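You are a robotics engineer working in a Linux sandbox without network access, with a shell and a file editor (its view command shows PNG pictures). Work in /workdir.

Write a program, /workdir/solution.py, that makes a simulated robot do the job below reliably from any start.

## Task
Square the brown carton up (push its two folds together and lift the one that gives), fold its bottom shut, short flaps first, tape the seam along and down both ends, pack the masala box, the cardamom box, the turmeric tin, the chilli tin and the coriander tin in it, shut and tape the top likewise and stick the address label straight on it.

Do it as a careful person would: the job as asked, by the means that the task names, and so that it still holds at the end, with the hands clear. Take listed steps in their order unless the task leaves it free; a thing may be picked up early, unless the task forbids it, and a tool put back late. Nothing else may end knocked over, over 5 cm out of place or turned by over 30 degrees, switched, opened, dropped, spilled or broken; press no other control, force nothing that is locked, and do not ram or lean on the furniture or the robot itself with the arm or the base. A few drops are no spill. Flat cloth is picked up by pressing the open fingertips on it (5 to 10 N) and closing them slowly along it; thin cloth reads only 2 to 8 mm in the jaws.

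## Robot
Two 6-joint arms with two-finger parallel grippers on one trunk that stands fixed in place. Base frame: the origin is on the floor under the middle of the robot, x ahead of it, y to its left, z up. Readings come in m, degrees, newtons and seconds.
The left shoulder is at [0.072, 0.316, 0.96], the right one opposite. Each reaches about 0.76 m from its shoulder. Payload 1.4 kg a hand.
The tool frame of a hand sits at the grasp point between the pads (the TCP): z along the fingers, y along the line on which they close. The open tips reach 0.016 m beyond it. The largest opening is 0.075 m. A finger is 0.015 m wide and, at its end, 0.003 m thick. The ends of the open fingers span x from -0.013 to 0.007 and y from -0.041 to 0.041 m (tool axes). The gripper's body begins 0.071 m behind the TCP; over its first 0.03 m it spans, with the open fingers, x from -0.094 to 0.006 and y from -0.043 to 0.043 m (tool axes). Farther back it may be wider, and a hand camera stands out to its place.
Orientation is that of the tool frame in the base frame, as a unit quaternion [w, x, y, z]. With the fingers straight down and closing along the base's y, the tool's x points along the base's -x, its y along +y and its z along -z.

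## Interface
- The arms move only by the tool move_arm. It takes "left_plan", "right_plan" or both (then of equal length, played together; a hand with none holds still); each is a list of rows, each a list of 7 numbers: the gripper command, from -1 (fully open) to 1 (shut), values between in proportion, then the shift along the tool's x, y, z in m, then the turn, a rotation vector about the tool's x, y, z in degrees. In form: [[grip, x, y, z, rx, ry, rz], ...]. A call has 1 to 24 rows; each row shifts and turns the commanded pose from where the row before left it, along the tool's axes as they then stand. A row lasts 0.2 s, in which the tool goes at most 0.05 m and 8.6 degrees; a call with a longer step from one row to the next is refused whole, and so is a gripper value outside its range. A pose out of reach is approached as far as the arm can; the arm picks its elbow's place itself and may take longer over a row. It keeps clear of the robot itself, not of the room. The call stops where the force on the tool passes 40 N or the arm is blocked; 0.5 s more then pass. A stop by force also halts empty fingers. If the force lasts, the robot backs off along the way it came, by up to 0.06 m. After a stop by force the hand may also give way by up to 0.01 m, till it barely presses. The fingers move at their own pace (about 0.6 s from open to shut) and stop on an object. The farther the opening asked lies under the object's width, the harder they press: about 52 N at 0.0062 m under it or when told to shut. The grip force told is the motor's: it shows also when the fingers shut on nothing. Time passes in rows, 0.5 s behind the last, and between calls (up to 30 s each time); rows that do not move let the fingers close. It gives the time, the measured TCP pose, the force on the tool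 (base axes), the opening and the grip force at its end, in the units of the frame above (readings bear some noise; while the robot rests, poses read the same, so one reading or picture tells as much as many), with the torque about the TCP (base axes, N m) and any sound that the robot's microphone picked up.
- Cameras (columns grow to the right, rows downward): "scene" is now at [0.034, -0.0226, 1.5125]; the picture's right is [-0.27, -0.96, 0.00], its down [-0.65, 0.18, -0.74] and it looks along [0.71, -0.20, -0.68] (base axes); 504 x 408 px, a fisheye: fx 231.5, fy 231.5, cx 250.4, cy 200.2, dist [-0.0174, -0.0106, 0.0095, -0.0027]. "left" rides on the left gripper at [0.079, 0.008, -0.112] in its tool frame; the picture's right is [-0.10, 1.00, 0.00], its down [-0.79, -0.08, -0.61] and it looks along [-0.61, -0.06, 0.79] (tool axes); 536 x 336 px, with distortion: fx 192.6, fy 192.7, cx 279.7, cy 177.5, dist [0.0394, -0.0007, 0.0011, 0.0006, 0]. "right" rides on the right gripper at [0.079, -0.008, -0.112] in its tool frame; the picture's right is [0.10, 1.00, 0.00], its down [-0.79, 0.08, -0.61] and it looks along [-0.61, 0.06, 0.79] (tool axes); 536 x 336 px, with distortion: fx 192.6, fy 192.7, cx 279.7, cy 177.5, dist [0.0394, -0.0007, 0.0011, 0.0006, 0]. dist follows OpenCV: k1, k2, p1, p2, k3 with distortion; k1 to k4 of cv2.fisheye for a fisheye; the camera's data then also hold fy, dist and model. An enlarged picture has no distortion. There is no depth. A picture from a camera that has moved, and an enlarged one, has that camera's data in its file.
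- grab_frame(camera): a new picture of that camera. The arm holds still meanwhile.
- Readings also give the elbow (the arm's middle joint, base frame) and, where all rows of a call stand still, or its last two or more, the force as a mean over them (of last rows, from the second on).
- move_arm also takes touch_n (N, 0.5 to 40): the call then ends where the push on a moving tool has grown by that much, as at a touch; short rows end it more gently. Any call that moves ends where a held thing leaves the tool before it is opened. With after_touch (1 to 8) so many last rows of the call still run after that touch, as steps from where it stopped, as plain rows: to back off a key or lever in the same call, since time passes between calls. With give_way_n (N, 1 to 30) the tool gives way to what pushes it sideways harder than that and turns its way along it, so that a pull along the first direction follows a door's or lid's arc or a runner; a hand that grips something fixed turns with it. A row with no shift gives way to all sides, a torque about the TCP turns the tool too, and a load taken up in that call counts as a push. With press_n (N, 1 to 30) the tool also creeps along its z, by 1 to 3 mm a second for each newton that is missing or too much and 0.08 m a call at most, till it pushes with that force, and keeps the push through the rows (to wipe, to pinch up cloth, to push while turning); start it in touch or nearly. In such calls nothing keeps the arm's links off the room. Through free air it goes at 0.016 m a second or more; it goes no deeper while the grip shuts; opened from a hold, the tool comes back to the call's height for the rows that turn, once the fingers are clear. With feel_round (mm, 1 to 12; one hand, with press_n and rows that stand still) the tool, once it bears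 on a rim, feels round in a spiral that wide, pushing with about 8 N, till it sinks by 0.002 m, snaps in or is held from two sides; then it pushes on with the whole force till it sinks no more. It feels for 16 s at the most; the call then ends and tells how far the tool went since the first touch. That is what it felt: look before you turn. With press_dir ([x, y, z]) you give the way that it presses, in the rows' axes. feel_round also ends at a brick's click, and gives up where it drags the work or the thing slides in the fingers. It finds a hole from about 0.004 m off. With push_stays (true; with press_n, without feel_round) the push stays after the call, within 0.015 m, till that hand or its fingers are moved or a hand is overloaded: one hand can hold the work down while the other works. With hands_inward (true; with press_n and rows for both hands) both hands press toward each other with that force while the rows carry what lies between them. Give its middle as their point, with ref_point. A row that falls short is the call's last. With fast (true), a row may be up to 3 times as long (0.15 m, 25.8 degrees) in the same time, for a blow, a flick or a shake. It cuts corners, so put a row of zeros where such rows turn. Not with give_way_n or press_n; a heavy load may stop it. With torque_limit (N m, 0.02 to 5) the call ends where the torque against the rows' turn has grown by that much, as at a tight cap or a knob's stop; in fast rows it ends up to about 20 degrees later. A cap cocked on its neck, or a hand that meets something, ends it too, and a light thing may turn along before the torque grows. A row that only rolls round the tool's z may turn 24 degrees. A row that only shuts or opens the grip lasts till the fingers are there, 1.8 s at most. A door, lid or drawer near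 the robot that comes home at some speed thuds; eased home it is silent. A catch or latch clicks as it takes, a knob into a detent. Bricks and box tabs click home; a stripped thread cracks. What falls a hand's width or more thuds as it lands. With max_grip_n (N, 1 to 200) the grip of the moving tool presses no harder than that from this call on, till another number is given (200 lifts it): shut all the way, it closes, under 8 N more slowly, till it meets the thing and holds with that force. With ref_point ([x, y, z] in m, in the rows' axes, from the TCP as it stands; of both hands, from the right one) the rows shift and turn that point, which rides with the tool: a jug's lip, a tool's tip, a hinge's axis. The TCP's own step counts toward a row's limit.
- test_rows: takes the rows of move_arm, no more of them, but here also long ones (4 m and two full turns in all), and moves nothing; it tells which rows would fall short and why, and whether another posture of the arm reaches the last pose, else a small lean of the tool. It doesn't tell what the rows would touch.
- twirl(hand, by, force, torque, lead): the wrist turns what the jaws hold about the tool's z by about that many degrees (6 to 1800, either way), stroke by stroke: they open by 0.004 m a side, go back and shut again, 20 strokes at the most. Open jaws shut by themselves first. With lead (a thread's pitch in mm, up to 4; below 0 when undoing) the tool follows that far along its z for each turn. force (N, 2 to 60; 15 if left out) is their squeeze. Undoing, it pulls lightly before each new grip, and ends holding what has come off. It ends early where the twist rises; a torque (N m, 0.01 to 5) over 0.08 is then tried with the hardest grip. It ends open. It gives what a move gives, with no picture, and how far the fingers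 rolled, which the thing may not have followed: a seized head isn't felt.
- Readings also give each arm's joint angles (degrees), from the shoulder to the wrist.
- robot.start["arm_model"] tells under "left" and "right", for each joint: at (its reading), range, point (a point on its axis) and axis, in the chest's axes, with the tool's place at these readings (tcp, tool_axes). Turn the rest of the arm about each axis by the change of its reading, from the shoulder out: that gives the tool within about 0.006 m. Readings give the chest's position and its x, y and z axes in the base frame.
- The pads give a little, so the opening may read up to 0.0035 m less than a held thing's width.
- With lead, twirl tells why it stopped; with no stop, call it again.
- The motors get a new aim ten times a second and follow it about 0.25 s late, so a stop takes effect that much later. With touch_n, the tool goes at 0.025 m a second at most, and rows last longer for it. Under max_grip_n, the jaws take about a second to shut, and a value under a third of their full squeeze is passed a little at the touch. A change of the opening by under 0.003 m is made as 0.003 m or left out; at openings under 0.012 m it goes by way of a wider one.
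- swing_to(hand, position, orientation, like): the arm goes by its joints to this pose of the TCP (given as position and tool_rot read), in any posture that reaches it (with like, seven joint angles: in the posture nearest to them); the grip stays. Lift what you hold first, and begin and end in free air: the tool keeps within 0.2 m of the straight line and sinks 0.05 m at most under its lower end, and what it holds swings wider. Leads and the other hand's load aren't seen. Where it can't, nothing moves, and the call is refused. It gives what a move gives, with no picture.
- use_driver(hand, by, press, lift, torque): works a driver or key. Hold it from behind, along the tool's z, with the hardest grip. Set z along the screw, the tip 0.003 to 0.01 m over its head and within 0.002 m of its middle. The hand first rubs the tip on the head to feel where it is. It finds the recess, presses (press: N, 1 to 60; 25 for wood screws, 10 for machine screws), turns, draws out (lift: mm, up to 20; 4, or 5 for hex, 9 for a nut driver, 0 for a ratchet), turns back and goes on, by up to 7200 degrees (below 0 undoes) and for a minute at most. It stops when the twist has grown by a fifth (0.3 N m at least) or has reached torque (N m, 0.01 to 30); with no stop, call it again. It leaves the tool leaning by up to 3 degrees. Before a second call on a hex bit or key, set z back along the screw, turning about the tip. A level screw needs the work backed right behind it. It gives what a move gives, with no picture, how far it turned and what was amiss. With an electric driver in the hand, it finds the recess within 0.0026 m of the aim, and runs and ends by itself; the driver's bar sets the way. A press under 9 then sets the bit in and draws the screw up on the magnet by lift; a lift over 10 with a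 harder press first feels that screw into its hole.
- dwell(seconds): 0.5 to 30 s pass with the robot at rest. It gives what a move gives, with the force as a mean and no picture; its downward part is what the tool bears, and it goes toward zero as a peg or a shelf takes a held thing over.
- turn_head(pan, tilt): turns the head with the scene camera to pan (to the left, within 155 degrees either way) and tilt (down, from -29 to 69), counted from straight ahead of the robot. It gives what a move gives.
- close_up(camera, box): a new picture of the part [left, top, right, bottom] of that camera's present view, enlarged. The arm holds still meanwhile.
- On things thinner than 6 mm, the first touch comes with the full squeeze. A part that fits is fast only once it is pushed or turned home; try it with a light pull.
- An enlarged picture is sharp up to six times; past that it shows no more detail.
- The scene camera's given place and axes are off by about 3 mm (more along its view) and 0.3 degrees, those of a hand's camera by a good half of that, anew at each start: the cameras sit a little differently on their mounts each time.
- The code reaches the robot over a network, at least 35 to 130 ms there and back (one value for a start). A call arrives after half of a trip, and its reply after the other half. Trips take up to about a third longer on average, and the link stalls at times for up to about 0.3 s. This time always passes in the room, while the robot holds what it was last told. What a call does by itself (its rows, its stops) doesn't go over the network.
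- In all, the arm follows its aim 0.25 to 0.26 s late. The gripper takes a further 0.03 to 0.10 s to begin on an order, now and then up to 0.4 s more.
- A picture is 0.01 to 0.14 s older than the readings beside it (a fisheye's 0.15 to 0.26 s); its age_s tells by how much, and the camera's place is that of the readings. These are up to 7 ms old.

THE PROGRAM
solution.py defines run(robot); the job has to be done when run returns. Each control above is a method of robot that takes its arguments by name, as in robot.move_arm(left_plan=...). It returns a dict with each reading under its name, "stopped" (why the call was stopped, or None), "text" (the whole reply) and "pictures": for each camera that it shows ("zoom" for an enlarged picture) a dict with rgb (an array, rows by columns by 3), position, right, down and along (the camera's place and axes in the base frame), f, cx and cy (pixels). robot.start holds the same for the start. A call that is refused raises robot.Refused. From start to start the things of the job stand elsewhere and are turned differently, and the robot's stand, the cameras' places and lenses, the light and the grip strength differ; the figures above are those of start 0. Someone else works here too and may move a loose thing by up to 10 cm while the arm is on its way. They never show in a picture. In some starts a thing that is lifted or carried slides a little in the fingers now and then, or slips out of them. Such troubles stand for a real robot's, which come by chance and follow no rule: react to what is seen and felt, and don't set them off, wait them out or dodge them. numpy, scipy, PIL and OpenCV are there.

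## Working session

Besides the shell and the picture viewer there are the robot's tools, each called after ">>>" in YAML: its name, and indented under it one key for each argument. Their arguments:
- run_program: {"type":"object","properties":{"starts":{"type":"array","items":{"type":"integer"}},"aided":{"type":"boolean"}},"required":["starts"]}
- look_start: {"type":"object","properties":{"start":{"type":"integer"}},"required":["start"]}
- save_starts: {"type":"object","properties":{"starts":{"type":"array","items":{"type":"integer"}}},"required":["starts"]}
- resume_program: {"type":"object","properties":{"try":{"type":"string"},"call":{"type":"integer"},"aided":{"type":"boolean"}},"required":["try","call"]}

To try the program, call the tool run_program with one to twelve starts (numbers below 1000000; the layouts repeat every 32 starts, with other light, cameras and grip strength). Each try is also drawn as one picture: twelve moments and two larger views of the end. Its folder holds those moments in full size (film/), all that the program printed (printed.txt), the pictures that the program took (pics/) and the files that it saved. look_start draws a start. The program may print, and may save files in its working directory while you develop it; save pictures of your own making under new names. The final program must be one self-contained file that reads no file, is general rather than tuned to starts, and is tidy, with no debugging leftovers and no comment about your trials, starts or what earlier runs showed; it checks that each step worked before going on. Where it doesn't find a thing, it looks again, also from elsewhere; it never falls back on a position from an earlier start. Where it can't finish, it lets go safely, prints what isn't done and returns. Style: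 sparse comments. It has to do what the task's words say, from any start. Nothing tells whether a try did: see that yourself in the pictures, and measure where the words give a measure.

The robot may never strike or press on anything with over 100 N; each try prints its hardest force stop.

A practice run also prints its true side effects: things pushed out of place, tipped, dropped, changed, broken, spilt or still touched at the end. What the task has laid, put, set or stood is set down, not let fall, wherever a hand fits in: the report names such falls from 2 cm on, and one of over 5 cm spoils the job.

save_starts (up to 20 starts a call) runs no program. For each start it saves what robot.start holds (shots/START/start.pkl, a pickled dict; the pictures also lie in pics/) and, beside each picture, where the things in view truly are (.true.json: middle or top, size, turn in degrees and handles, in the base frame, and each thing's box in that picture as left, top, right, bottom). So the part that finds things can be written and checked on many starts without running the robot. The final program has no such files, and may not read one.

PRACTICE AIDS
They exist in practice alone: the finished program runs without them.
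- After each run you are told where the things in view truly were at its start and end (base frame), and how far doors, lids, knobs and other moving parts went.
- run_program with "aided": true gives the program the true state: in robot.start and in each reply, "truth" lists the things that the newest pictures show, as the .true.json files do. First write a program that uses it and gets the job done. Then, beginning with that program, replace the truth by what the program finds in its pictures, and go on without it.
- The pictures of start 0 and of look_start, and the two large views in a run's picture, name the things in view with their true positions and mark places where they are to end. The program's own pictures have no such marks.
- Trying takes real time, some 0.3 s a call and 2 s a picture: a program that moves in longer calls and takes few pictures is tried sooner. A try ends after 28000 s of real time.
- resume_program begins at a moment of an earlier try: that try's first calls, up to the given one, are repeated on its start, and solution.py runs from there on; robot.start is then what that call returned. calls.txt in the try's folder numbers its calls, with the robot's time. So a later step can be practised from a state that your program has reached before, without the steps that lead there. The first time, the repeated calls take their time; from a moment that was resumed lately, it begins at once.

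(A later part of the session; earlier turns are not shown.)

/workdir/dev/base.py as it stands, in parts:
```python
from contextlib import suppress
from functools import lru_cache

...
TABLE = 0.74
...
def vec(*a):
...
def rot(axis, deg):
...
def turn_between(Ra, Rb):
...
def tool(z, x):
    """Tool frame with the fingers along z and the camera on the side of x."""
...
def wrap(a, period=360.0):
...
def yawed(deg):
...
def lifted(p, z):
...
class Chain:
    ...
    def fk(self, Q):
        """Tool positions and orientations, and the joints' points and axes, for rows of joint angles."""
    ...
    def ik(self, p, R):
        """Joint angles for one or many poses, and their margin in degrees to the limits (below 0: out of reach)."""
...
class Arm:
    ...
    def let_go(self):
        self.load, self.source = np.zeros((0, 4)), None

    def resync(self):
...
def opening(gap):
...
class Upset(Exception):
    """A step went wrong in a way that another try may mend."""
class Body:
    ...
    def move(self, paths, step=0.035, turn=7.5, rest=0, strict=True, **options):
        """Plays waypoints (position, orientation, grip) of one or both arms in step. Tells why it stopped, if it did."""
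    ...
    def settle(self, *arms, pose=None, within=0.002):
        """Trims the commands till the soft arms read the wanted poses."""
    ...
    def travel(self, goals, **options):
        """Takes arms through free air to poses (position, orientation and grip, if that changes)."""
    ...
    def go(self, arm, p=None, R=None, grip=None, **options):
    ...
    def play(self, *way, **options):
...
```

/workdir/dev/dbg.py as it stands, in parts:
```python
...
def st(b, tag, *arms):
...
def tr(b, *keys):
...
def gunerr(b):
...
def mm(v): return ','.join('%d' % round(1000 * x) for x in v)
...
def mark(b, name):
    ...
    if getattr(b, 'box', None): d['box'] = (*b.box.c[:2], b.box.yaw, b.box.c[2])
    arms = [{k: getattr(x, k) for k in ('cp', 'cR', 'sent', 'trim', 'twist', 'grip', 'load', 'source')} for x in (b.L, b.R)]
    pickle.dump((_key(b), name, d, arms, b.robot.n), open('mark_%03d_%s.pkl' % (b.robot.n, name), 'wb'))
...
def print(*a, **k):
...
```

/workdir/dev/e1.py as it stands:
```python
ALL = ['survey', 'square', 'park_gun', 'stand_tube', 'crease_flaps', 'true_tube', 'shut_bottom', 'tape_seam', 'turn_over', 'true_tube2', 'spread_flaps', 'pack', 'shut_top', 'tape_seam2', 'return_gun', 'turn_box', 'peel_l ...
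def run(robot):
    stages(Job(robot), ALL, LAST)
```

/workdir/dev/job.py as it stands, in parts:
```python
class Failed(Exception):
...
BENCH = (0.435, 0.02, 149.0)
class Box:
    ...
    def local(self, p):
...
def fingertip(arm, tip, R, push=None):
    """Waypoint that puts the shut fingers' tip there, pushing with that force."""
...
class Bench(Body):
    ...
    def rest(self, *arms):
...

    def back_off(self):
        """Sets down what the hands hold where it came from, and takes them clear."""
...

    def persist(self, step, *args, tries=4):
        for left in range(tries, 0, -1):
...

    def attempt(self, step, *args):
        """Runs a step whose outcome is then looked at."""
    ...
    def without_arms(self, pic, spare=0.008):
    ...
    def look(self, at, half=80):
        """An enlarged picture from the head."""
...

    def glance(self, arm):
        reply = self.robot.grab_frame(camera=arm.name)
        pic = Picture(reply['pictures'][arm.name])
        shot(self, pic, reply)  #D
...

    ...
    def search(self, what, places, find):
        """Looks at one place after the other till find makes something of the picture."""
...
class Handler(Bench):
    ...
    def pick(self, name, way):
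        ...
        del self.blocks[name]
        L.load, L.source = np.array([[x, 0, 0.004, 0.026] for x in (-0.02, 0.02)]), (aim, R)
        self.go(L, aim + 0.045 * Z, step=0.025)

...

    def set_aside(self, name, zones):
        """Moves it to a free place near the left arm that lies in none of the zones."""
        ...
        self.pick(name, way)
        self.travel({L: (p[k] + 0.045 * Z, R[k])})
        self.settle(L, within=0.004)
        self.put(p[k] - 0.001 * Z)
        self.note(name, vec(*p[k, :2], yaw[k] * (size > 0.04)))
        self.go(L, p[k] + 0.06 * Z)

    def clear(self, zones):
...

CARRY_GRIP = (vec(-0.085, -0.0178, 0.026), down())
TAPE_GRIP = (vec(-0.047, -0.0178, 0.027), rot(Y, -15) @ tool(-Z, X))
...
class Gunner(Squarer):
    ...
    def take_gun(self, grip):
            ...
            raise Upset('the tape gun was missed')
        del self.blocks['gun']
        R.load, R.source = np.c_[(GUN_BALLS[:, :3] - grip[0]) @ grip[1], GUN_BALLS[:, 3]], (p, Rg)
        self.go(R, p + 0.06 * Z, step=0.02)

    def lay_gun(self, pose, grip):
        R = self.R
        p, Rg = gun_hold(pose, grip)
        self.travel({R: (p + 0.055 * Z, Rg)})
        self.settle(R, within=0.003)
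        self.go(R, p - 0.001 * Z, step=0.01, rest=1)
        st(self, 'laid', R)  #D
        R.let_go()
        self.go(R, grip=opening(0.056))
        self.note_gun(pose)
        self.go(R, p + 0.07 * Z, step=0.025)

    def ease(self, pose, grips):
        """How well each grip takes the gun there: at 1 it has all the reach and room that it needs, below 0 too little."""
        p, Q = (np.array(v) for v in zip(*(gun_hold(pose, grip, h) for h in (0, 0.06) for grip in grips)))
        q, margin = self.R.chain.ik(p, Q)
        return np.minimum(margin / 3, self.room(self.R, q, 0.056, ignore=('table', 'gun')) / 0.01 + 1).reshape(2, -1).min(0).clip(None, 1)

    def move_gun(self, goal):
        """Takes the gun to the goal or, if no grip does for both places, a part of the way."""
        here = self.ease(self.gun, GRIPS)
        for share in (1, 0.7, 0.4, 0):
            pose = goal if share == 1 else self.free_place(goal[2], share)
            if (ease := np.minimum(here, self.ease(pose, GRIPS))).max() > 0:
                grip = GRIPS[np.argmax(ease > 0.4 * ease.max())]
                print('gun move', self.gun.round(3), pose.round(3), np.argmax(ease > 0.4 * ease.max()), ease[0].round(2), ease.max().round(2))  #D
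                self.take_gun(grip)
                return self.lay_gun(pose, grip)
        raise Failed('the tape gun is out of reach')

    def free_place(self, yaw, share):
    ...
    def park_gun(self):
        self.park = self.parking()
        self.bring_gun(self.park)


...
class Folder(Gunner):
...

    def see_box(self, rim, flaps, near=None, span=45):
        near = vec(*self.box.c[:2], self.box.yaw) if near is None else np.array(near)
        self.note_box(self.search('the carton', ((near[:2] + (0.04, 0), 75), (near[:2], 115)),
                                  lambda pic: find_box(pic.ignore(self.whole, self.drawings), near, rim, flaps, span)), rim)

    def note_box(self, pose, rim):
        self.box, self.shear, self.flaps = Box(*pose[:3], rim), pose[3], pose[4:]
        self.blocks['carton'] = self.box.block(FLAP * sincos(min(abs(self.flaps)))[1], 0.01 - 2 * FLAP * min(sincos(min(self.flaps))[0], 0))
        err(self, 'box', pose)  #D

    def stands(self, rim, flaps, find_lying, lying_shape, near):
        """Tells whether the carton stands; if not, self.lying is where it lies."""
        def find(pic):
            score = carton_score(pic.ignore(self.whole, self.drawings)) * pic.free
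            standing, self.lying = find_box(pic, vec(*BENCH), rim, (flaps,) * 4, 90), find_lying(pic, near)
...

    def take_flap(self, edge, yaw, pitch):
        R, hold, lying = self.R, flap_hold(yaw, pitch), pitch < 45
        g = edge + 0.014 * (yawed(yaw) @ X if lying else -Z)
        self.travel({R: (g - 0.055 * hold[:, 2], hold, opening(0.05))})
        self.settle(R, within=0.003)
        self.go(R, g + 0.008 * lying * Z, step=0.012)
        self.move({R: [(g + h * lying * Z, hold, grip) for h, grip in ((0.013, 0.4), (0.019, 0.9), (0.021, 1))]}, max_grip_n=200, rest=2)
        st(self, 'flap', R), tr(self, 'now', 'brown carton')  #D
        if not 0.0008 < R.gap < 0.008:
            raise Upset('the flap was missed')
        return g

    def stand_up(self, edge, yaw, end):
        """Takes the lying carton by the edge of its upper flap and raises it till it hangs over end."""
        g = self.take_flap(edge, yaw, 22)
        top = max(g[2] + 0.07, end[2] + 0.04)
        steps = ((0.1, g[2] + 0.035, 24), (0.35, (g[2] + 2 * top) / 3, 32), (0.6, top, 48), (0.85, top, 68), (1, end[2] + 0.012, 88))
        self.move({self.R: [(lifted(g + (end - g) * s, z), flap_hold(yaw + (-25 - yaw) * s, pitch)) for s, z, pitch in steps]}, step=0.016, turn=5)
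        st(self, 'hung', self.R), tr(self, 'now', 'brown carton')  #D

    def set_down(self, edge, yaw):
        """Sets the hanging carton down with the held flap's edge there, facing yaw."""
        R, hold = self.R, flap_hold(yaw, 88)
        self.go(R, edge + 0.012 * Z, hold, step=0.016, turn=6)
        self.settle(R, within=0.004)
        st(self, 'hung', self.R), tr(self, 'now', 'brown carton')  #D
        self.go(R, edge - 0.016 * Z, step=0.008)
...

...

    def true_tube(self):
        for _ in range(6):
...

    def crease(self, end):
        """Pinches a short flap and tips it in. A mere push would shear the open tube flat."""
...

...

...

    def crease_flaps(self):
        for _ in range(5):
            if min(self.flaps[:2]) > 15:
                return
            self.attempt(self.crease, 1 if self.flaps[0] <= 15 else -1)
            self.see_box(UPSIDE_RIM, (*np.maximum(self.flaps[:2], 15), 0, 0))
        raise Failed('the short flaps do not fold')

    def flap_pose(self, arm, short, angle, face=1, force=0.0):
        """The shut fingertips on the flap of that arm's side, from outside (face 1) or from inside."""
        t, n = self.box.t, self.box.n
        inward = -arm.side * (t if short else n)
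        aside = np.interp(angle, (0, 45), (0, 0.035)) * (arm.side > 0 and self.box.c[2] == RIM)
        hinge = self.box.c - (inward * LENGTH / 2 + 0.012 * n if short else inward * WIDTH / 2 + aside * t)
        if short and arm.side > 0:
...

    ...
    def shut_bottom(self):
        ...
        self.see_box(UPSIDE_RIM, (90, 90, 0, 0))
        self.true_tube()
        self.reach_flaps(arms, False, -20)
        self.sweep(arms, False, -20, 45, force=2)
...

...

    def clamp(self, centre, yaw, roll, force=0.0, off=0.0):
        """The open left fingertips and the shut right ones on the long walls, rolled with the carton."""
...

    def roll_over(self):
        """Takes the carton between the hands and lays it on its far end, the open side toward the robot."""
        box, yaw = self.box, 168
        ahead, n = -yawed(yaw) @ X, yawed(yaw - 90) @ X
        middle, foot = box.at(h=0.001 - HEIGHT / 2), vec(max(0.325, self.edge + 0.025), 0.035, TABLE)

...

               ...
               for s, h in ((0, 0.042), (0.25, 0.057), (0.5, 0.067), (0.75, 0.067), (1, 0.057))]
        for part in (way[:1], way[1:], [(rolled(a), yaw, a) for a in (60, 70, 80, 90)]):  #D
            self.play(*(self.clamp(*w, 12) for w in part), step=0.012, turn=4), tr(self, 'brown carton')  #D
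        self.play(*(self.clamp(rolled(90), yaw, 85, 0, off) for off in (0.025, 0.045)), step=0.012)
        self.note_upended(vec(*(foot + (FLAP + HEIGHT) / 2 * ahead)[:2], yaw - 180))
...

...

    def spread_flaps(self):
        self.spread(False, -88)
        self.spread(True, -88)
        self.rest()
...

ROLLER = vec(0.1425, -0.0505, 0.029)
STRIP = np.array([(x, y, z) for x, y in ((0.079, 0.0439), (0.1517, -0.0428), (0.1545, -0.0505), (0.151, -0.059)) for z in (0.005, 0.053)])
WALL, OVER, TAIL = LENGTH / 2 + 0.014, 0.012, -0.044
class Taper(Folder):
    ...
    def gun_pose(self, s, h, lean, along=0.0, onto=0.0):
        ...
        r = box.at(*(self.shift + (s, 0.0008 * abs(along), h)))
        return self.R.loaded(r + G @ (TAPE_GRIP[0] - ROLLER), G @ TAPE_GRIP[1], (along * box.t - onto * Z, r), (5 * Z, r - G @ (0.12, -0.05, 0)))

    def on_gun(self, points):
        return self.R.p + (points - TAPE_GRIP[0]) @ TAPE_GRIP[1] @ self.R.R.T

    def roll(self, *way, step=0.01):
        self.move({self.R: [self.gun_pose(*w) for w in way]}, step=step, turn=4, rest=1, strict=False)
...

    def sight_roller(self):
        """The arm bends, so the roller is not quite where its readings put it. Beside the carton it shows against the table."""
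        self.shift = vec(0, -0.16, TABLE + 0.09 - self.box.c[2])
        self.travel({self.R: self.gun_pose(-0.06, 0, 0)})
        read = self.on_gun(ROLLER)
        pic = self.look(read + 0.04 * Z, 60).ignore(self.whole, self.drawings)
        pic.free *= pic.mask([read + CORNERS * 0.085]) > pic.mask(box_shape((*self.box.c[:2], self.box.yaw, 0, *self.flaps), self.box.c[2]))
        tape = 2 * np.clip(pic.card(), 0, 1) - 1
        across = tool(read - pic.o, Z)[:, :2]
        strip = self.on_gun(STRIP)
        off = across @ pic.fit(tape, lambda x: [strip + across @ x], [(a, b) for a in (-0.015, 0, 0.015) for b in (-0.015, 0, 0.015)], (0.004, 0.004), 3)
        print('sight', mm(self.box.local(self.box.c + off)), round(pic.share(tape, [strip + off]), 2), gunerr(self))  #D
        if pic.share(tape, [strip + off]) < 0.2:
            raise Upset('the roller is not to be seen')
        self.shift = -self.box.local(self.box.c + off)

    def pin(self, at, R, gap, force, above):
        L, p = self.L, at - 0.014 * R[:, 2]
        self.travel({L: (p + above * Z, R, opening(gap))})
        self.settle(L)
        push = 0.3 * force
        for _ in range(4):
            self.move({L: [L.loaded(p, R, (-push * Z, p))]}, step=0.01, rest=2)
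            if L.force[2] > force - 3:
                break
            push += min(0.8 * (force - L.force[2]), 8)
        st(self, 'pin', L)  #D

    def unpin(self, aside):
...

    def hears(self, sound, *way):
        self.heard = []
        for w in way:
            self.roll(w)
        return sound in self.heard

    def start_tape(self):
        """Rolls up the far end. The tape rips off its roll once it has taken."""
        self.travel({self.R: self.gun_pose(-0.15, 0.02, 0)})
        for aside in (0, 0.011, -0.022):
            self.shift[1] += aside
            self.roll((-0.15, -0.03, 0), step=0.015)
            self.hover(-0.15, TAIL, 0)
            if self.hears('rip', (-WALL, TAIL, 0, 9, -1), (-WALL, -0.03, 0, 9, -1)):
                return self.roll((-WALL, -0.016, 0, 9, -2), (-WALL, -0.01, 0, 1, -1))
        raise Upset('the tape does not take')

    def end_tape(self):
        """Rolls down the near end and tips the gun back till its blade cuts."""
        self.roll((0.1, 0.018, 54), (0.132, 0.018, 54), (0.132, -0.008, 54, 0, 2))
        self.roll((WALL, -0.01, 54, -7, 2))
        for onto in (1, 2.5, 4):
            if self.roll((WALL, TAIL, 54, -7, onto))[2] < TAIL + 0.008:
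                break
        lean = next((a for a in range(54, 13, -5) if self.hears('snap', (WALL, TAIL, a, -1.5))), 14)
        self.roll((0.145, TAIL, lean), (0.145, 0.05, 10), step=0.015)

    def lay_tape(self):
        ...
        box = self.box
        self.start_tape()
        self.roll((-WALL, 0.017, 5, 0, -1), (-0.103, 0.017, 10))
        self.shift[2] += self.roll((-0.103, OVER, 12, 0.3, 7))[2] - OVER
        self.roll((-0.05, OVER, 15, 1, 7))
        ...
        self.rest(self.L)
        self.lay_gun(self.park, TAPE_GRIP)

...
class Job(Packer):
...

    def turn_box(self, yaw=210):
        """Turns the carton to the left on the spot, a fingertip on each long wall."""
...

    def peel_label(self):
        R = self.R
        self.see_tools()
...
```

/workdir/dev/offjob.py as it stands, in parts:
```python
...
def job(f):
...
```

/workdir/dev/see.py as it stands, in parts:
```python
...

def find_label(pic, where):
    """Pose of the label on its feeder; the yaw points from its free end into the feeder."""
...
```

```bash
cd /workdir/dev; python3 - <<'E'
def sub(s, a, b, new):
    i = s.index(a); j = s.index(b, i); return s[:i] + new + s[j:]
def rep(s, a, b):
    assert s.count(a) == 1, (s.count(a), a); return s.replace(a, b)
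s=open('base.py').read()
s=rep(s,"self.load, self.source = np.zeros((0, 4)), None","self.load, self.put_back = np.zeros((0, 4)), None")
open('base.py','w').write(s)

s=open('dbg.py').read()
s=s.replace("'load', 'source')","'load')")
open('dbg.py','w').write(s)

s=open('see.py').read()
s=rep(s,'''def find_label(pic, where):''','''def find_grip(pic, p, R, grip):
    """The hand's grip on the gun as it now is: the handle may slide and tip between the pads."""
    score = 2.0 * pic.coloured(-16, 14, 0.45) - 1

    def slid(x):
        return grip[0] + (x[0], 0, x[1]), rot(Y, x[2]) @ grip[1]

    def shape(x):
        at, Q = slid(x)
        return [p + (part - at) @ Q @ R.T for part in GUN_RED]

    x = pic.fit(score, shape, [(d, 0, a) for d in np.arange(-0.1, 0.03, 0.02) for a in range(-40, 41, 10)], (0.006, 0.003, 3), 4, 3)
    print('grip', (1000 * x[:2]).round(), x[2].round(1), round(pic.share(score, shape(x)), 2))  #D
    return slid(x) if pic.share(score, shape(x)) > 0.3 else grip


def find_label(pic, where):''')
open('see.py','w').write(s)

s=open('job.py').read()
s=sub(s,"    def back_off(self):","    def persist(",'''    def get_clear(self, a):
        a.resync()
        ways = (Z,) if len(a.load) else (Z - a.R[:, 2], Z)
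        places = np.array([a.p] + [a.p + d * way for d in (0.04, 0.08, 0.12) for way in ways])
        leant = np.array([a.leant(p, a.R) for p in places])
        k = np.argmax(np.minimum(self.room(a, a.chain.ik(places, leant)[0], a.gap), 0.02))
        if k:
            self.go(a, places[k], leant[k], step=0.02, strict=False)

    def set_down_here(self, a):
        a.resync()
        with suppress(Upset):
            self.go(a, lifted(a.p, TABLE + 0.02), step=0.005, touch_n=12)
        a.let_go()
        self.go(a, grip=opening(a.gap + 0.025))
        self.get_clear(a)

    def back_off(self):
        """Takes the hands clear; what they carry goes back where it came from."""
        arms = sorted((self.L, self.R), key=lambda a: len(a.load))
        for a in arms:
            a.resync()
        self.move({a: [(None, None, a.grip if len(a.load) else min(a.grip, opening(a.gap + 0.025)))] for a in arms}, strict=False)
        for a in arms:
            for _ in range(3):
                with suppress(Upset):
                    self.get_clear(a)
                    if a.put_back:
                        a.put_back()
                    if not len(a.load):
                        self.rest(a)
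                    break
            if a.put_back:
                self.set_down_here(a)

''')
s=rep(s,'''    def glance(self, arm):
        reply = self.robot.grab_frame(camera=arm.name)
        pic = Picture(reply['pictures'][arm.name])''','''    def glance(self, arm, blue=None):
        reply = self.robot.grab_frame(camera=arm.name)
        pic = Picture(reply['pictures'][arm.name], blue)''')
s=rep(s,'''        L.load, L.source = np.array([[x, 0, 0.004, 0.026] for x in (-0.02, 0.02)]), (aim, R)
''','''        L.load, L.put_back = np.array([[x, 0, 0.004, 0.026] for x in (-0.02, 0.02)]), lambda: self.lay(name, pose, aim, R)
''')
s=rep(s,'''        self.travel({L: (p[k] + 0.045 * Z, R[k])})
        self.settle(L, within=0.004)
        self.put(p[k] - 0.001 * Z)
        self.note(name, vec(*p[k, :2], yaw[k] * (size > 0.04)))
        self.go(L, p[k] + 0.06 * Z)
''','''        self.lay(name, vec(*p[k, :2], yaw[k] * (size > 0.04)), p[k], R[k])
''')
s=rep(s,'''    def set_aside(self''','''    def lay(self, name, pose, p, R):
        self.travel({self.L: (p + 0.045 * Z, R)})
        self.settle(self.L, within=0.004)
        self.put(p - 0.001 * Z)
        self.note(name, pose)
        self.go(self.L, p + 0.06 * Z)

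    def set_aside(self''')
s=sub(s,"        del self.blocks['gun']\n","    def ease(",'''        del self.blocks['gun']
        self.hold_gun(grip)
        self.tint, R.put_back = pic.blue, partial(self.lay_gun, self.gun)
        self.go(R, p + 0.06 * Z, step=0.02)

    def hold_gun(self, grip):
        self.grip, self.R.load = grip, np.c_[(GUN_BALLS[:, :3] - grip[0]) @ grip[1], GUN_BALLS[:, 3]]

    def gun_slid(self):
        """Looks at the gun in the hand. Tells how far its nose has shifted."""
        R, before = self.R, self.on_gun(ROLLER)
        self.hold_gun(find_grip(self.without_arms(self.glance(R, self.tint), 0.002), R.p, R.R, self.grip))
        return np.linalg.norm(self.on_gun(ROLLER) - before)

    def on_gun(self, points):
        return self.R.p + (points - self.grip[0]) @ self.grip[1] @ self.R.R.T

    def lay_gun(self, pose):
        R = self.R
        self.gun_slid()
        for _ in range(2):
            self.travel({R: gun_hold(pose, self.grip, 0.055)})
            if self.gun_slid() < 0.012:
                break
        self.settle(R, within=0.003)
        p, Q = gun_hold(pose, self.grip)
        self.go(R, p - 0.001 * Z, Q, step=0.01, rest=1)
        st(self, 'laid', R)  #D
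        R.let_go()
        self.go(R, grip=opening(0.056))
        self.note_gun(pose)
        self.go(R, p + 0.07 * Z, step=0.025)

''')
s=rep(s,"return self.lay_gun(pose, grip)","return self.lay_gun(pose)")
s=rep(s,"self.lay_gun(self.park, TAPE_GRIP)","self.lay_gun(self.park)")
s=rep(s,"ROLLER = vec(0.1425, -0.0505, 0.029)\n","")
s=rep(s,"CARRY_GRIP = (","ROLLER = vec(0.1425, -0.0505, 0.029)\nCARRY_GRIP = (")
s=rep(s,"G @ (TAPE_GRIP[0] - ROLLER), G @ TAPE_GRIP[1],","G @ (self.grip[0] - ROLLER), G @ self.grip[1],")
s=sub(s,"    def on_gun(self, points):\n        return self.R.p + (points - TAPE_GRIP","    def roll(self","")
s=sub(s,"    def sight_roller(self):","    def pin(self",'''    def sight_roller(self):
        """The arm bends, so the roller is not where its readings put it. A touch on the table and a look tell where it is."""
        R, box = self.R, self.box
        self.shift = vec(0, -0.16, TABLE + OVER - box.c[2])
        self.travel({R: self.gun_pose(-0.06, 0.04, 0)})
        self.check_grip()
        self.roll((-0.06, 0.025, 0))
        free = R.force[2]
        self.move({R: [self.gun_pose(-0.06, -0.035, 0)]}, step=0.004, touch_n=7, strict=False)
        high = np.clip(TABLE + OVER - self.on_gun(ROLLER)[2] - 0.0006 * (R.force[2] - free), -0.02, 0.02)
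        print('touch', mm([high]), round(R.force[2] - free, 1), gunerr(self))  #D
        self.roll((-0.06, 0.04, 0))
        read, strip = self.on_gun(ROLLER), self.on_gun(STRIP)
        pic = self.look(read + 0.04 * Z, 60).ignore(self.whole, self.drawings)
        pic.free *= pic.mask([read + CORNERS * 0.085]) > pic.mask(box_shape((*box.c[:2], box.yaw, 0, *self.flaps), box.c[2]))
        tape = 2 * np.clip(pic.card(), 0, 1) - 1
        off = pic.fit(tape, lambda x: [strip + x], [(a, b, high) for a in (-0.015, 0, 0.015) for b in (-0.015, 0, 0.015)], (0.004, 0.004, 0), 3)
        print('sight', mm(box.local(box.c + off)), round(pic.share(tape, [strip + off]), 2), gunerr(self))  #D
        if pic.share(tape, [strip + off]) < 0.2 or np.linalg.norm(off) > 0.045:
            raise Upset('the roller is not to be seen')
        self.shift = -box.local(box.c + off)

    def check_grip(self):
        self.gun_slid()
        if np.linalg.norm(self.grip[0] - TAPE_GRIP[0]) > 0.025 or np.linalg.norm(turn_between(self.grip[1], TAPE_GRIP[1])) > 10:
            raise Upset('the tape gun has slid in the fingers')

''')
s=sub(s,"    def start_tape(self):","    def end_tape",'''    def start_tape(self):
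        """Rolls up the far end and over its edge. The tape rips off its roll if it has taken."""
        self.travel({self.R: self.gun_pose(-0.15, 0.02, 0)})
        self.check_grip()
        for aside in (0, 0.011, -0.022):
            self.shift[1] += aside
            self.roll((-0.15, 0.02, 0), (-0.15, -0.03, 0), step=0.015)
            self.hover(-0.15, TAIL, 0)
            self.heard = []
            self.roll((-WALL, TAIL, 0, 9, -1))
            self.roll((-WALL, -0.03, 0, 9, -1))
            self.roll((-WALL, -0.016, 0, 9, -2), (-WALL, -0.01, 0, 1, -1))
            self.roll((-WALL, 0.017, 5, 0, -1), (-0.103, 0.017, 10))
            if 'rip' in self.heard:
                return
        raise Upset('the tape does not take')

''')
s=rep(s,'''        self.start_tape()
        self.roll((-WALL, 0.017, 5, 0, -1), (-0.103, 0.017, 10))
''','''        self.start_tape()
''')
s=sub(s,"    def hears(self","    def start_tape","")
s=rep(s,'''        lean = next((a for a in range(54, 13, -5) if self.hears('snap', (WALL, TAIL, a, -1.5))), 14)
''','''        self.heard = []
        for lean in range(54, 13, -5):
            self.roll((WALL, TAIL, lean, -1.5))
            if 'snap' in self.heard:
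                break
''')
s=rep(s,'''        self.bring_gun(self.park)
        self.take_gun(TAPE_GRIP)''','''        self.place_box(BENCH, 0.025, 8)
        self.bring_gun(self.park)
        self.take_gun(TAPE_GRIP)''')

# flap grip
s=sub(s,"    def take_flap(self","    def set_down(self, edge",'''    def take_flap(self, edge, yaw, pitch):
        R, hold, lying = self.R, flap_hold(yaw, pitch), pitch < 60
        g = edge + 0.014 * (yawed(yaw) @ X if lying else -Z)
        self.travel({R: (g - 0.055 * hold[:, 2], hold, opening(0.05))})
        self.settle(R, within=0.003)
        self.go(R, g + 0.008 * lying * Z, step=0.012)
        self.move({R: [(g + h * lying * pitch / 22 * Z, hold, grip) for h, grip in ((0.013, 0.4), (0.019, 0.9), (0.021, 1))]}, max_grip_n=200, rest=2)
        st(self, 'flap', R), tr(self, 'now', 'brown carton'), print('pitch', pitch)  #D
        if not 0.0008 < R.gap < 0.008:
            raise Upset('the flap was missed')
        return g

    def stand_up(self, edge, yaw, end):
        """Takes the lying carton by the edge of its upper flap and raises it till it hangs over end."""
        def room(pitch):
            hold = flap_hold(yaw, pitch)
            return self.room(self.R, self.R.chain.ik(edge + 0.008 * Z - 0.03 * hold[:, 2], hold)[0], 0.05, ignore=('carton',))[0]

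        low = next((a for a in range(22, 40, 3) if room(a) > 0.014), 40)
        g = self.take_flap(edge, yaw, low)
        top = max(g[2] + 0.07, end[2] + 0.04)
        steps = ((0.1, g[2] + 0.013 + low / 1000, low + 2), (0.35, (g[2] + 2 * top) / 3, max(low + 2, 32)), (0.6, top, 48), (0.85, top, 68), (1, end[2] + 0.012, 88))
        self.move({self.R: [(lifted(g + (end - g) * s, z), flap_hold(yaw + (-25 - yaw) * s, pitch)) for s, z, pitch in steps]}, step=0.016, turn=5)
        st(self, 'hung', self.R), tr(self, 'now', 'brown carton')  #D

''')
s=rep(s,'''        st(self, 'hung', self.R), tr(self, 'now', 'brown carton')  #D
        self.go(R, edge - 0.016 * Z, step=0.008)''','''        self.go(R, edge - 0.016 * Z, step=0.008, touch_n=22, strict=False)''')
s=sub(s,"    def see_box(self","    def note_box",'''    def see_box(self, rim, flaps, near=None, span=45):
        near = vec(*self.box.c[:2], self.box.yaw) if near is None else np.array(near)
        for _ in range(2):
            pose = self.search('the carton', ((near[:2] + (0.04, 0), 75), (near[:2], 115)),
                               lambda pic: find_box(pic.ignore(self.whole, self.drawings), near, rim, flaps, span))
            if np.linalg.norm(pose[:2] - near[:2]) < 0.07:
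                break
            near[:2] = pose[:2]
        self.note_box(pose, rim)

    def box_at(self, pose, within, degrees):
        return np.linalg.norm(self.box.c[:2] - pose[:2]) < within and abs(wrap(self.box.yaw - pose[2], 180)) < degrees

''')
s=sub(s,"    def true_tube(self","    def crease(self",'''    def true_tube(self, flaps, slack=1):
        for _ in range(6):
            if abs(self.shear) < 3.5 * slack and self.box_at(BENCH, 0.015 * slack, 5 * slack):
                return
            self.attempt(self.shear_back if self.box_at(BENCH, 0.07, 28) else self.fetch_box)
            self.see_box(self.box.c[2], flaps, BENCH, 90)
        if abs(self.shear) > 7 * slack or not self.box_at(BENCH, 0.03 * slack, 10 * slack):
            raise Failed('the carton does not stay square and in its place')

''')
s=sub(s,"    def crease_flaps(self","    def flap_pose",'''    def crease_flaps(self):
        self.true_tube((0, 0, 0, 0), 4)
        for end, flaps in ((1, (20, 0, 0, 0)), (-1, (20, 20, 0, 0))):
            self.flaps[int(end < 0)] = 0
            for _ in range(3):
                self.attempt(self.crease, end)
                self.see_box(UPSIDE_RIM, flaps)
                if self.flaps[int(end < 0)] > 12:
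                    break
            else:
                raise Failed('the short flaps do not fold')
        self.true_tube((20, 20, 0, 0))

''')
s=rep(s,'''        self.true_tube()
        self.reach_flaps(arms, False, -20)''','''        self.true_tube((90, 90, 0, 0))
        self.reach_flaps(arms, False, -20)''')
s=rep(s,'''    def spread_flaps(self):
''','''    def spread_flaps(self):
        self.true_tube((0, 0, 0, 0))
''')
s=rep(s,'''    def clamp(self''','''    def pinch_way(self, arm, tips, inward):
        """The best way to hold the shut fingers while their tip goes along these points on a wall."""
        ways = np.array([tool(-Z + k * inward + j * np.cross(Z, inward), yawed(a) @ X) for k in (0.5, 0.9) for j in (0, -0.7, 0.7) for a in range(0, 360, 30)])
        q, margin = zip(*(arm.chain.ik(tip - 0.016 * ways[:, :, 2], ways) for tip in tips))
        room = np.minimum(self.room(arm, q[0], 0), self.room(arm, q[-1], 0, ignore=('carton',)))
        return ways[np.argmax(np.minimum(np.min(margin, axis=0), 20) + 1000 * np.minimum(room, 0.012))]

    def steer_box(self, goal):
        """Slides the closed carton toward the goal between two fingertips."""
        now, rim = vec(*self.box.c[:2], self.box.yaw), self.box.c[2]
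        by = vec(*(goal[:2] - now[:2]), np.clip(wrap(goal[2] - now[2], 180), -65, 65))
        middle = now[2] + by[2] / 2
        across = middle + wrap(75 - middle, 90) - (wrap(75 - middle, 90) + middle - 75) + wrap(middle - 75, 90) + 75 - middle
        half = WIDTH / 2 if round(across / 90) % 2 else LENGTH / 2

        def out(arm, s):
            return arm.side * yawed(now[2] + s * by[2] + across) @ X

        def tip(arm, s, off=0.0):
            return lifted(now + s * by, rim - 0.03) + (half + 0.003 + off) * out(arm, s)

        hands = {a: self.pinch_way(a, [tip(a, 0, 0.02), tip(a, 0.5), tip(a, 1, 0.03)], -out(a, 0.5)) for a in (self.L, self.R)}

        def pinch(s, off=0.0, force=0.0):
            return {a: fingertip(a, tip(a, s, off), R, -force * out(a, s)) for a, R in hands.items()}

        self.travel(pinch(0, 0.035))
        self.settle(self.L, self.R, within=0.004)
        self.play(pinch(0, 0, 8), step=0.012)
        st(self, 'pinch'), tr(self, 'brown carton')  #D
        self.play(*(pinch(s, 0, 8) for s in np.linspace(0, 1, 6)[1:]), step=0.015)
        st(self, 'steered'), tr(self, 'brown carton')  #D
        self.play(pinch(1, 0.035), step=0.018)
        self.note_box(vec(*(now + by), 0, *self.flaps), rim)

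    def place_box(self, goal, within, degrees):
        for _ in range(5):
            if self.box_at(goal, within, degrees):
                return
            flaps = self.flaps
            self.attempt(self.steer_box, np.array(goal))
            self.see_box(self.box.c[2], flaps, (*self.box.c[:2], goal[2]), 90)
        raise Failed('the carton could not be slid into its place')

    def clamp(self''')
s=rep(s,"        across = middle + wrap(75 - middle, 90) - (wrap(75 - middle, 90) + middle - 75) + wrap(middle - 75, 90) + 75 - middle\n","        across = 90 * round((80 - middle) / 90)\n")
s=rep(s,"half = WIDTH / 2 if round(across / 90) % 2 else LENGTH / 2","half = (WIDTH if across % 180 else LENGTH) / 2")
s=rep(s,'''        box, yaw = self.box, 168
''','''        self.place_box((BENCH[0] + 0.01, BENCH[1], 154), 0.03, 13)
        box, yaw = self.box, 168
''')
s=sub(s,"        for part in (way[:1]","        self.play(*(self.clamp(rolled(90)",'''        self.play(*(self.clamp(*w, 12) for w in way + [(rolled(a), yaw, a) for a in (60, 70, 80, 90)]), step=0.012, turn=4)
''')
s=sub(s,"    def turn_box(self","    def peel_label","")
s=rep(s,'''    def peel_label(self):
''','''    def turn_box(self):
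        self.place_box((*BENCH[:2], 208), 0.025, 7)

    def peel_label(self):
''')
open('job.py','w').write(s)
s=open('base.py').read()
s=rep(s,"from functools import lru_cache","from functools import lru_cache, partial")
open('base.py','w').write(s)
s=open('e1.py').read()
s=s.replace("'crease_flaps', 'true_tube',","'crease_flaps',").replace("'true_tube2', ","")
open('e1.py','w').write(s)
E
./upto tape_seam
```

```text
(no output)
```

>>> resume_program:
  try: "088_start67"
  call: 195
  aided: true

```text
start 67: the program ran to its end; ended at 690 s after 162 calls; force stops 0; side effects: none; picture: runs/092_start67/film.png
truly, at the start (base frame, m): brown carton middle [0.424, 0.126, 0.742], turned -91.0 degrees; masala box middle [0.315, 0.299, 0.758], turned -98.0 degrees; brown carton inside top [0.379, 0.127, 0.818], turned -91.0 degrees; cardamom box middle [0.584, 0.362, 0.758], turned 14.0 degrees; turmeric tin middle [0.396, 0.35, 0.76], turned -86.0 degrees; chilli tin middle [0.507, 0.467, 0.76], turned 75.0 degrees; coriander tin middle [0.622, 0.484, 0.76], turned -100.0 degrees; address label middle [0.494, -0.416, 0.815], turned -95.0 degrees; brown carton back bottom flap middle [0.332, -0.022, 0.751], turned to 0.0 degrees (shut 90.0, open 0.0); brown carton back wall middle [0.421, -0.024, 0.751], turned to 178.0 degrees (shut 90.0, open 0.0); brown carton front bottom flap middle [0.335, 0.128, 0.742], turned to 0.0 degrees (shut 90.0, open 0.0); brown carton left bottom flap middle [0.34, 0.163, 0.748], turned to 0.0 degrees (shut 90.0, open 0.0); brown carton left wall middle [0.425, 0.161, 0.748], turned to 2.0 degrees (shut 90.0, open 0.0); brown carton back top flap middle [0.51, -0.026, 0.751], turned to 0.0 degrees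 (shut 90.0, open 0.0); brown carton front top flap middle [0.513, 0.124, 0.742], turned to 0.0 degrees (shut 90.0, open 0.0); brown carton left top flap middle [0.509, 0.159, 0.748], turned to 0.0 degrees (shut 90.0, open 0.0)
truly, at the end (base frame, m): brown carton middle [0.494, 0.083, 0.866], turned 148.0 degrees; masala box middle [0.328, 0.554, 0.758], turned -134.0 degrees; brown carton inside top [0.454, 0.018, 0.911], turned 148.0 degrees; cardamom box middle [0.584, 0.362, 0.758], turned 14.0 degrees; turmeric tin middle [0.397, 0.464, 0.76], turned -69.0 degrees; chilli tin middle [0.507, 0.467, 0.76], turned 75.0 degrees; coriander tin middle [0.622, 0.484, 0.76], turned -100.0 degrees; address label middle [0.494, -0.416, 0.815], turned -95.0 degrees; red tape gun middle [0.356, -0.246, 0.769], turned -63.0 degrees
truly, parts that move: brown carton back bottom flap turns from 90 (shut) to 0 (open) degrees: 0 at the start, -16.9 to 89.4 on the way, 44.5 at the end; brown carton back wall turns from 90 (shut) to 0 (open) degrees: 178 at the start, 45 to 178 on the way, 92.6 at the end; brown carton front bottom flap turns from 90 (shut) to 0 (open) degrees: 0 at the start, -3.9 to 87.4 on the way, 43.3 at the end; brown carton left bottom flap turns from 90 (shut) to 0 (open) degrees: 0 at the start, 0 to 172 on the way, 97.9 at the end; brown carton left wall turns from 90 (shut) to 0 (open) degrees: 2 at the start, 2 to 135 on the way, 87.4 at the end; brown carton back top flap turns from 90 (shut) to 0 (open) degrees: 0 at the start, -1.9 to 1.6 on the way, 0.8 at the end; brown carton front top flap turns from 90 (shut) to 0 (open) degrees: 0 at the start, -0.5 to 1.6 on the way, 0.6 at the end; brown carton left top flap turns from 90 (shut) to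 0 (open) degrees: 0 at the start, 0 to 0 on the way, 0 at the end
FAILED tape_seam the seam is not taped
```

```bash
cd /workdir; ./lg1 092 67 . 100
```

```text
resumed after shut_bottom 0.0011
gun hover (([ 1., -2., 0.]), (0.6))
 gun r t449 338,-206,765 e -2,1,-2 F 0,-1,3 gap 21.7
grip [ 0. -3.] -26.0 0.69
UPSET lay_tape the tape gun has slid in the fingers
grip [-6. 9.] 4.5 0.7
 TIGHT route right [-0.028 -0.028 -0.009] lay_gun
grip [0. 1.] 4.5 0.74
grip [0. 1.] -0.8 0.71
 laid r t472 341,-213,792 e 5,-11,18 F -4,1,14 gap 21.7
seen box 451,19 148,0,90,90,90,90 err -2,1 0.3 90
raised [0.65 0.61]
taped [ 0. 0. 0.02 0.02 0.15 0. -0.03] -0.0
AGAIN the seam is not taped
gun move [ 0.382 -0.257 296.175] [ 0.375 -0.24 -65. ] 0 1.0 1.0
gun hover (([-1., 0., 0.]), (0.1))
 gun r t494 330,-189,767 e 1,0,1 F -3,-1,2 gap 21.7
grip [-1. 13.] 2.1 0.9
grip [ 1. -13.] 8.2 0.8
grip [0. 8.] -8.4 0.9
 laid r t502 323,-171,775 e 0,-1,2 F 0,0,-1 gap 21.7
gun hover (([ 2., -2., 0.]), (0.2))
 gun r t522 335,-208,766 e 1,0,-1 F 1,1,3 gap 21.7
grip [-8. 23.] 20.0 0.78
UPSET lay_tape the tape gun has slid in the fingers
grip [1. 1.] -0.4 0.79
grip [0. 6.] 4.7 0.8
 laid r t539 334,-217,799 e 3,-16,3 F -3,0,3 gap 22.0
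seen box 451,19 148,0,90,90,90,90 err -2,1 0.3 90
raised [0.64 0.64]
taped [ 0. 0. 0.02 -0. 0.13 0.01 -0.03] -0.0
AGAIN the seam is not taped
gun move [ 0.357 -0.248 295.825] [ 0.375 -0.24 -65. ] 0 1.0 1.0
gun hover (([1., 1., 0.]), (0.3))
 gun r t562 307,-178,768 e 3,1,2 F -2,-1,1 gap 21.7
grip [1. 3.] 15.0 0.9
grip [ 0. -3.] -5.1 0.85
grip [-1. 0.] -0.6 0.84
 laid r t569 324,-175,769 e 2,-5,4 F -2,-4,14 gap 21.7
gun hover (([ 1., -2., 0.]), (-0.2))
 gun r t591 341,-210,768 e 1,0,1 F -2,-1,2 gap 21.7
grip [-6. 21.] 16.0 0.78
UPSET lay_tape the tape gun has slid in the fingers
grip [0. 3.] 1.8 0.78
grip [ 2. 11.] 8.4 0.76
grip [ 1. -1.] -3.1 0.81
 laid r t610 340,-215,804 e 3,-7,4 F -1,1,3 gap 21.7
seen box 451,19 148,0,90,90,90,90 err -2,1 0.3 90
raised [0.64 0.64]
taped [ 0. 0. 0.02 -0.01 0.15 0. -0.04] -0.01
AGAIN the seam is not taped
gun move [ 0.36 -0.239 296.25 ] [ 0.375 -0.24 -65. ] 0 1.0 1.0
gun hover (([2., 2., 0.]), (-0.3))
 gun r t631 309,-172,767 e 2,-1,1 F -1,0,4 gap 21.7
grip [ 2. 15.] 3.7 0.91
grip [-2. -7.] -4.2 0.83
 laid r t637 324,-168,774 e 1,2,1 F 0,0,-2 gap 21.7
gun hover (([ 1., -1., 0.]), (0.8))
 gun r t658 338,-202,770 e 2,0,3 F -2,-1,3 gap 21.7
grip [-5. 31.] 21.2 0.8
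UPSET lay_tape the tape gun has slid in the fingers
grip [ 0. -1.] -1.0 0.79
grip [0. 4.] 4.5 0.8
 laid r t680 334,-211,804 e 1,-13,4 F -1,2,3 gap 22.0
seen box 451,19 148,0,90,90,90,90 err -2,1 0.3 90
raised [0.64 0.64]
taped [ 0. 0. 0.02 0. 0.13 0.01 -0.03] -0.01
AGAIN the seam is not taped
FAILED tape_seam the seam is not taped
 T: bc 494,83,866/148/90
```

```bash
cd /workdir/dev; cat > t48.py <<'E'
from t28 import *
b = job(glob.glob('/workdir/runs/088_start67/mark_195*')[0])
ims = []
fs = sorted(glob.glob('/workdir/runs/092_start67/p*_gun_slid.png'))[:9]
for k, f in enumerate(fs):
    pic = load(f[:-4]); d = pickle.load(open(f[:-4] + '.pkl', 'rb'))
    cam = vec(0.079, -0.008, -0.112); C = np.column_stack([[0.10, 1.00, 0.00], [-0.79, 0.08, -0.61], [-0.61, 0.06, 0.79]])
    p, R = (v[0] for v in b.R.chain.fk(d['q'][1][None])[:2])
    grip = CARRY_GRIP if k in (4, 5, 6) else TAPE_GRIP
    print(f[-22:], ((pic.o - p) @ R).round(4))
    im = np.clip(pic.rgb * 1.6, 0, 255).astype(np.uint8)
    red = pic.coloured(-16, 14, 0.45)
    cv2.drawContours(im, cv2.findContours(red.astype(np.uint8), cv2.RETR_LIST, cv2.CHAIN_APPROX_NONE)[0], -1, (255, 255, 0), 1)
    draw(im, pic, [p + (part - grip[0]) @ grip[1] @ R.T for part in GUN_RED])
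    ims.append(im)
Image.fromarray(np.vstack([np.hstack(ims[i:i + 3]) for i in range(0, len(ims), 3)])).save('/tmp/a.png')
E
python3 t48.py
```

```text
rt67/p003_gun_slid.png [ 0.079 -0.008 -0.111]
rt67/p004_gun_slid.png [ 0.081 -0.007 -0.113]
rt67/p005_gun_slid.png [ 0.08  -0.007 -0.112]
rt67/p006_gun_slid.png [ 0.08  -0.007 -0.112]
rt67/p010_gun_slid.png [ 0.08  -0.009 -0.112]
rt67/p011_gun_slid.png [ 0.08  -0.007 -0.112]
rt67/p012_gun_slid.png [ 0.08  -0.008 -0.112]
rt67/p015_gun_slid.png [ 0.08  -0.008 -0.112]
rt67/p016_gun_slid.png [ 0.08  -0.008 -0.113]
```

View /tmp/a.png

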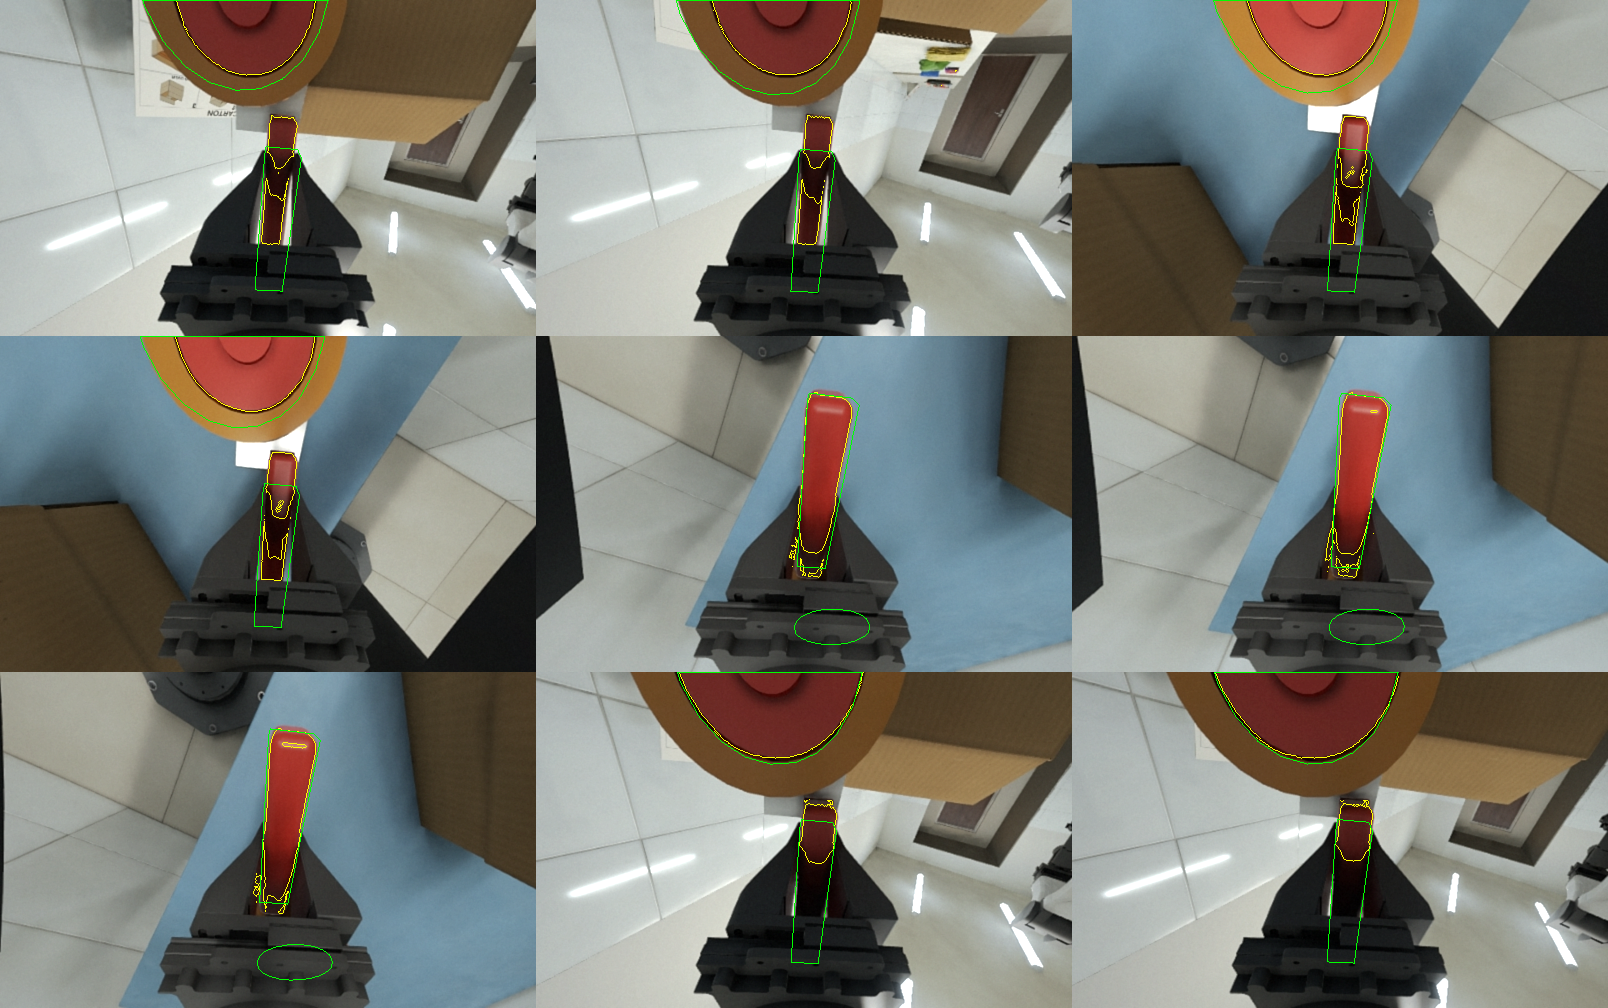

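```bash
cd /workdir/dev; cat > t49.py <<'E'
from t28 import *
b = job(glob.glob('/workdir/runs/088_start67/mark_195*')[0])
fs = sorted(glob.glob('/workdir/runs/092_start67/p*_gun_slid.png'))
kinds = 'ttttCCCTTTCCCTTTTCCTTTT'
def parts(front=-0.024, back=-0.151, w=0.021, top=0.039, d=0.07, hz=0.055):
    return [RING * (d, d, 0.002) + (0.037, 0.0085, hz), CORNERS * (front - back, w, top - 0.019) + ((front + back) / 2, -0.0178, (top + 0.019) / 2)]
def go(P, steps, dark=0.16):
    out = []
    for k, f in zip(kinds, fs):
        pic = load(f[:-4]); d = pickle.load(open(f[:-4] + '.pkl', 'rb'))
        p, R = (v[0] for v in b.R.chain.fk(d['q'][1][None])[:2])
        p = pic.o - R @ (0.079, -0.008, -0.112)
        grip = CARRY_GRIP if k == 'C' else TAPE_GRIP
        red = pic.coloured(-16, 14, 0.45)
        score = np.where(red, 1, -1.0 * (pic.val > dark))
        def slid(x): return grip[0] + (x[0], 0, x[1]), rot(Y, x[2]) @ grip[1]
        def shape(x):
            at, Q = slid(x); return [p + (part - at) @ Q @ R.T for part in P]
        x = pic.fit(score, shape, [(d, 0, a) for d in np.arange(-0.1, 0.03, 0.02) for a in range(-40, 41, 10)], steps, 4, 3)
        s = score * pic.free
        out.append('%s %d,%d,%d %.2f/%.2f' % (k, 1000 * x[0], 1000 * x[1], x[2], pic.share(score, shape(x)), pic.total(s, shape((0, 0, 0))) / pic.total(s, shape(x))))
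    print(' | '.join(out))
go(parts(), (0.006, 0.003, 3)); go(parts(), (0.006, 0, 3)); go(parts(w=0.02, d=0.069), (0.006, 0, 3), 0.1)
E
python3 t49.py
```

```text
t -6,33,4 0.87/0.58 | t -3,4,-18 0.64/0.60 | t -7,33,5 0.89/0.50 | t -6,21,-2 0.81/0.56 | C -2,11,-6 0.75/0.85 | C 0,-6,37 0.69/0.86 | C -1,7,-7 0.70/0.91 | T -1,0,2 0.79/0.98 | T 0,-4,0 0.77/0.99 | T -1,-4,1 0.79/0.98 | C -1,-8,31 0.67/0.81 | C 0,-7,33 0.65/0.90 | C 0,-6,38 0.65/0.87 | T 0,0,2 0.80/0.97 | T 0,0,2 0.79/0.97 | T 0,0,3 0.80/0.96 | T 0,0,3 0.80/0.95 | C 0,9,-6 0.74/0.87 | C -4,-15,23 0.65/0.84 | T 0,1,1 0.79/0.99 | T 0,3,2 0.80/0.99 | T -3,9,9 0.81/0.98
t 0,0,-20 0.60/0.65 | t -1,0,-20 0.60/0.61 | t -2,0,-19 0.58/0.61 | t -1,0,-19 0.61/0.63 | C 1,0,-10 0.64/0.91 | C 0,0,-7 0.58/0.96 | C 1,0,-10 0.62/0.95 | T -1,0,2 0.80/0.98 | T -1,0,2 0.80/0.98 | T -2,0,3 0.82/0.97 | C -1,0,38 0.66/0.92 | C 0,0,0 0.51/0.99 | C 0,0,-8 0.56/0.94 | T 0,0,2 0.80/0.97 | T 0,0,2 0.79/0.97 | T -1,0,3 0.81/0.96 | T 0,0,3 0.81/0.95 | C 2,0,-7 0.64/0.92 | C 1,0,-10 0.64/0.93 | T 0,0,1 0.79/0.99 | T -1,0,2 0.78/0.99 | T -2,0,3 0.78/0.98
t 0,0,-17 0.52/0.67 | t -6,0,-2 0.52/0.64 | t -5,0,-2 0.53/0.64 | t -6,0,0 0.53/0.67 | C 6,0,-24 0.57/0.76 | C 6,0,-24 0.60/0.84 | C 0,0,-9 0.58/0.84 | T -2,0,5 0.80/0.95 | T -2,0,5 0.80/0.96 | T -2,0,4 0.78/0.94 | C 1,0,-8 0.54/0.90 | C 1,0,-9 0.59/0.89 | C 0,0,-8 0.59/0.91 | T 0,0,3 0.77/0.93 | T -1,0,5 0.77/0.93 | T -1,0,5 0.77/0.92 | T 0,0,4 0.77/0.91 | C 8,0,-24 0.57/0.78 | C 8,0,-25 0.60/0.82 | T -1,0,4 0.75/0.96 | T 0,0,2 0.75/0.96 | T -2,0,5 0.76/0.96
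```

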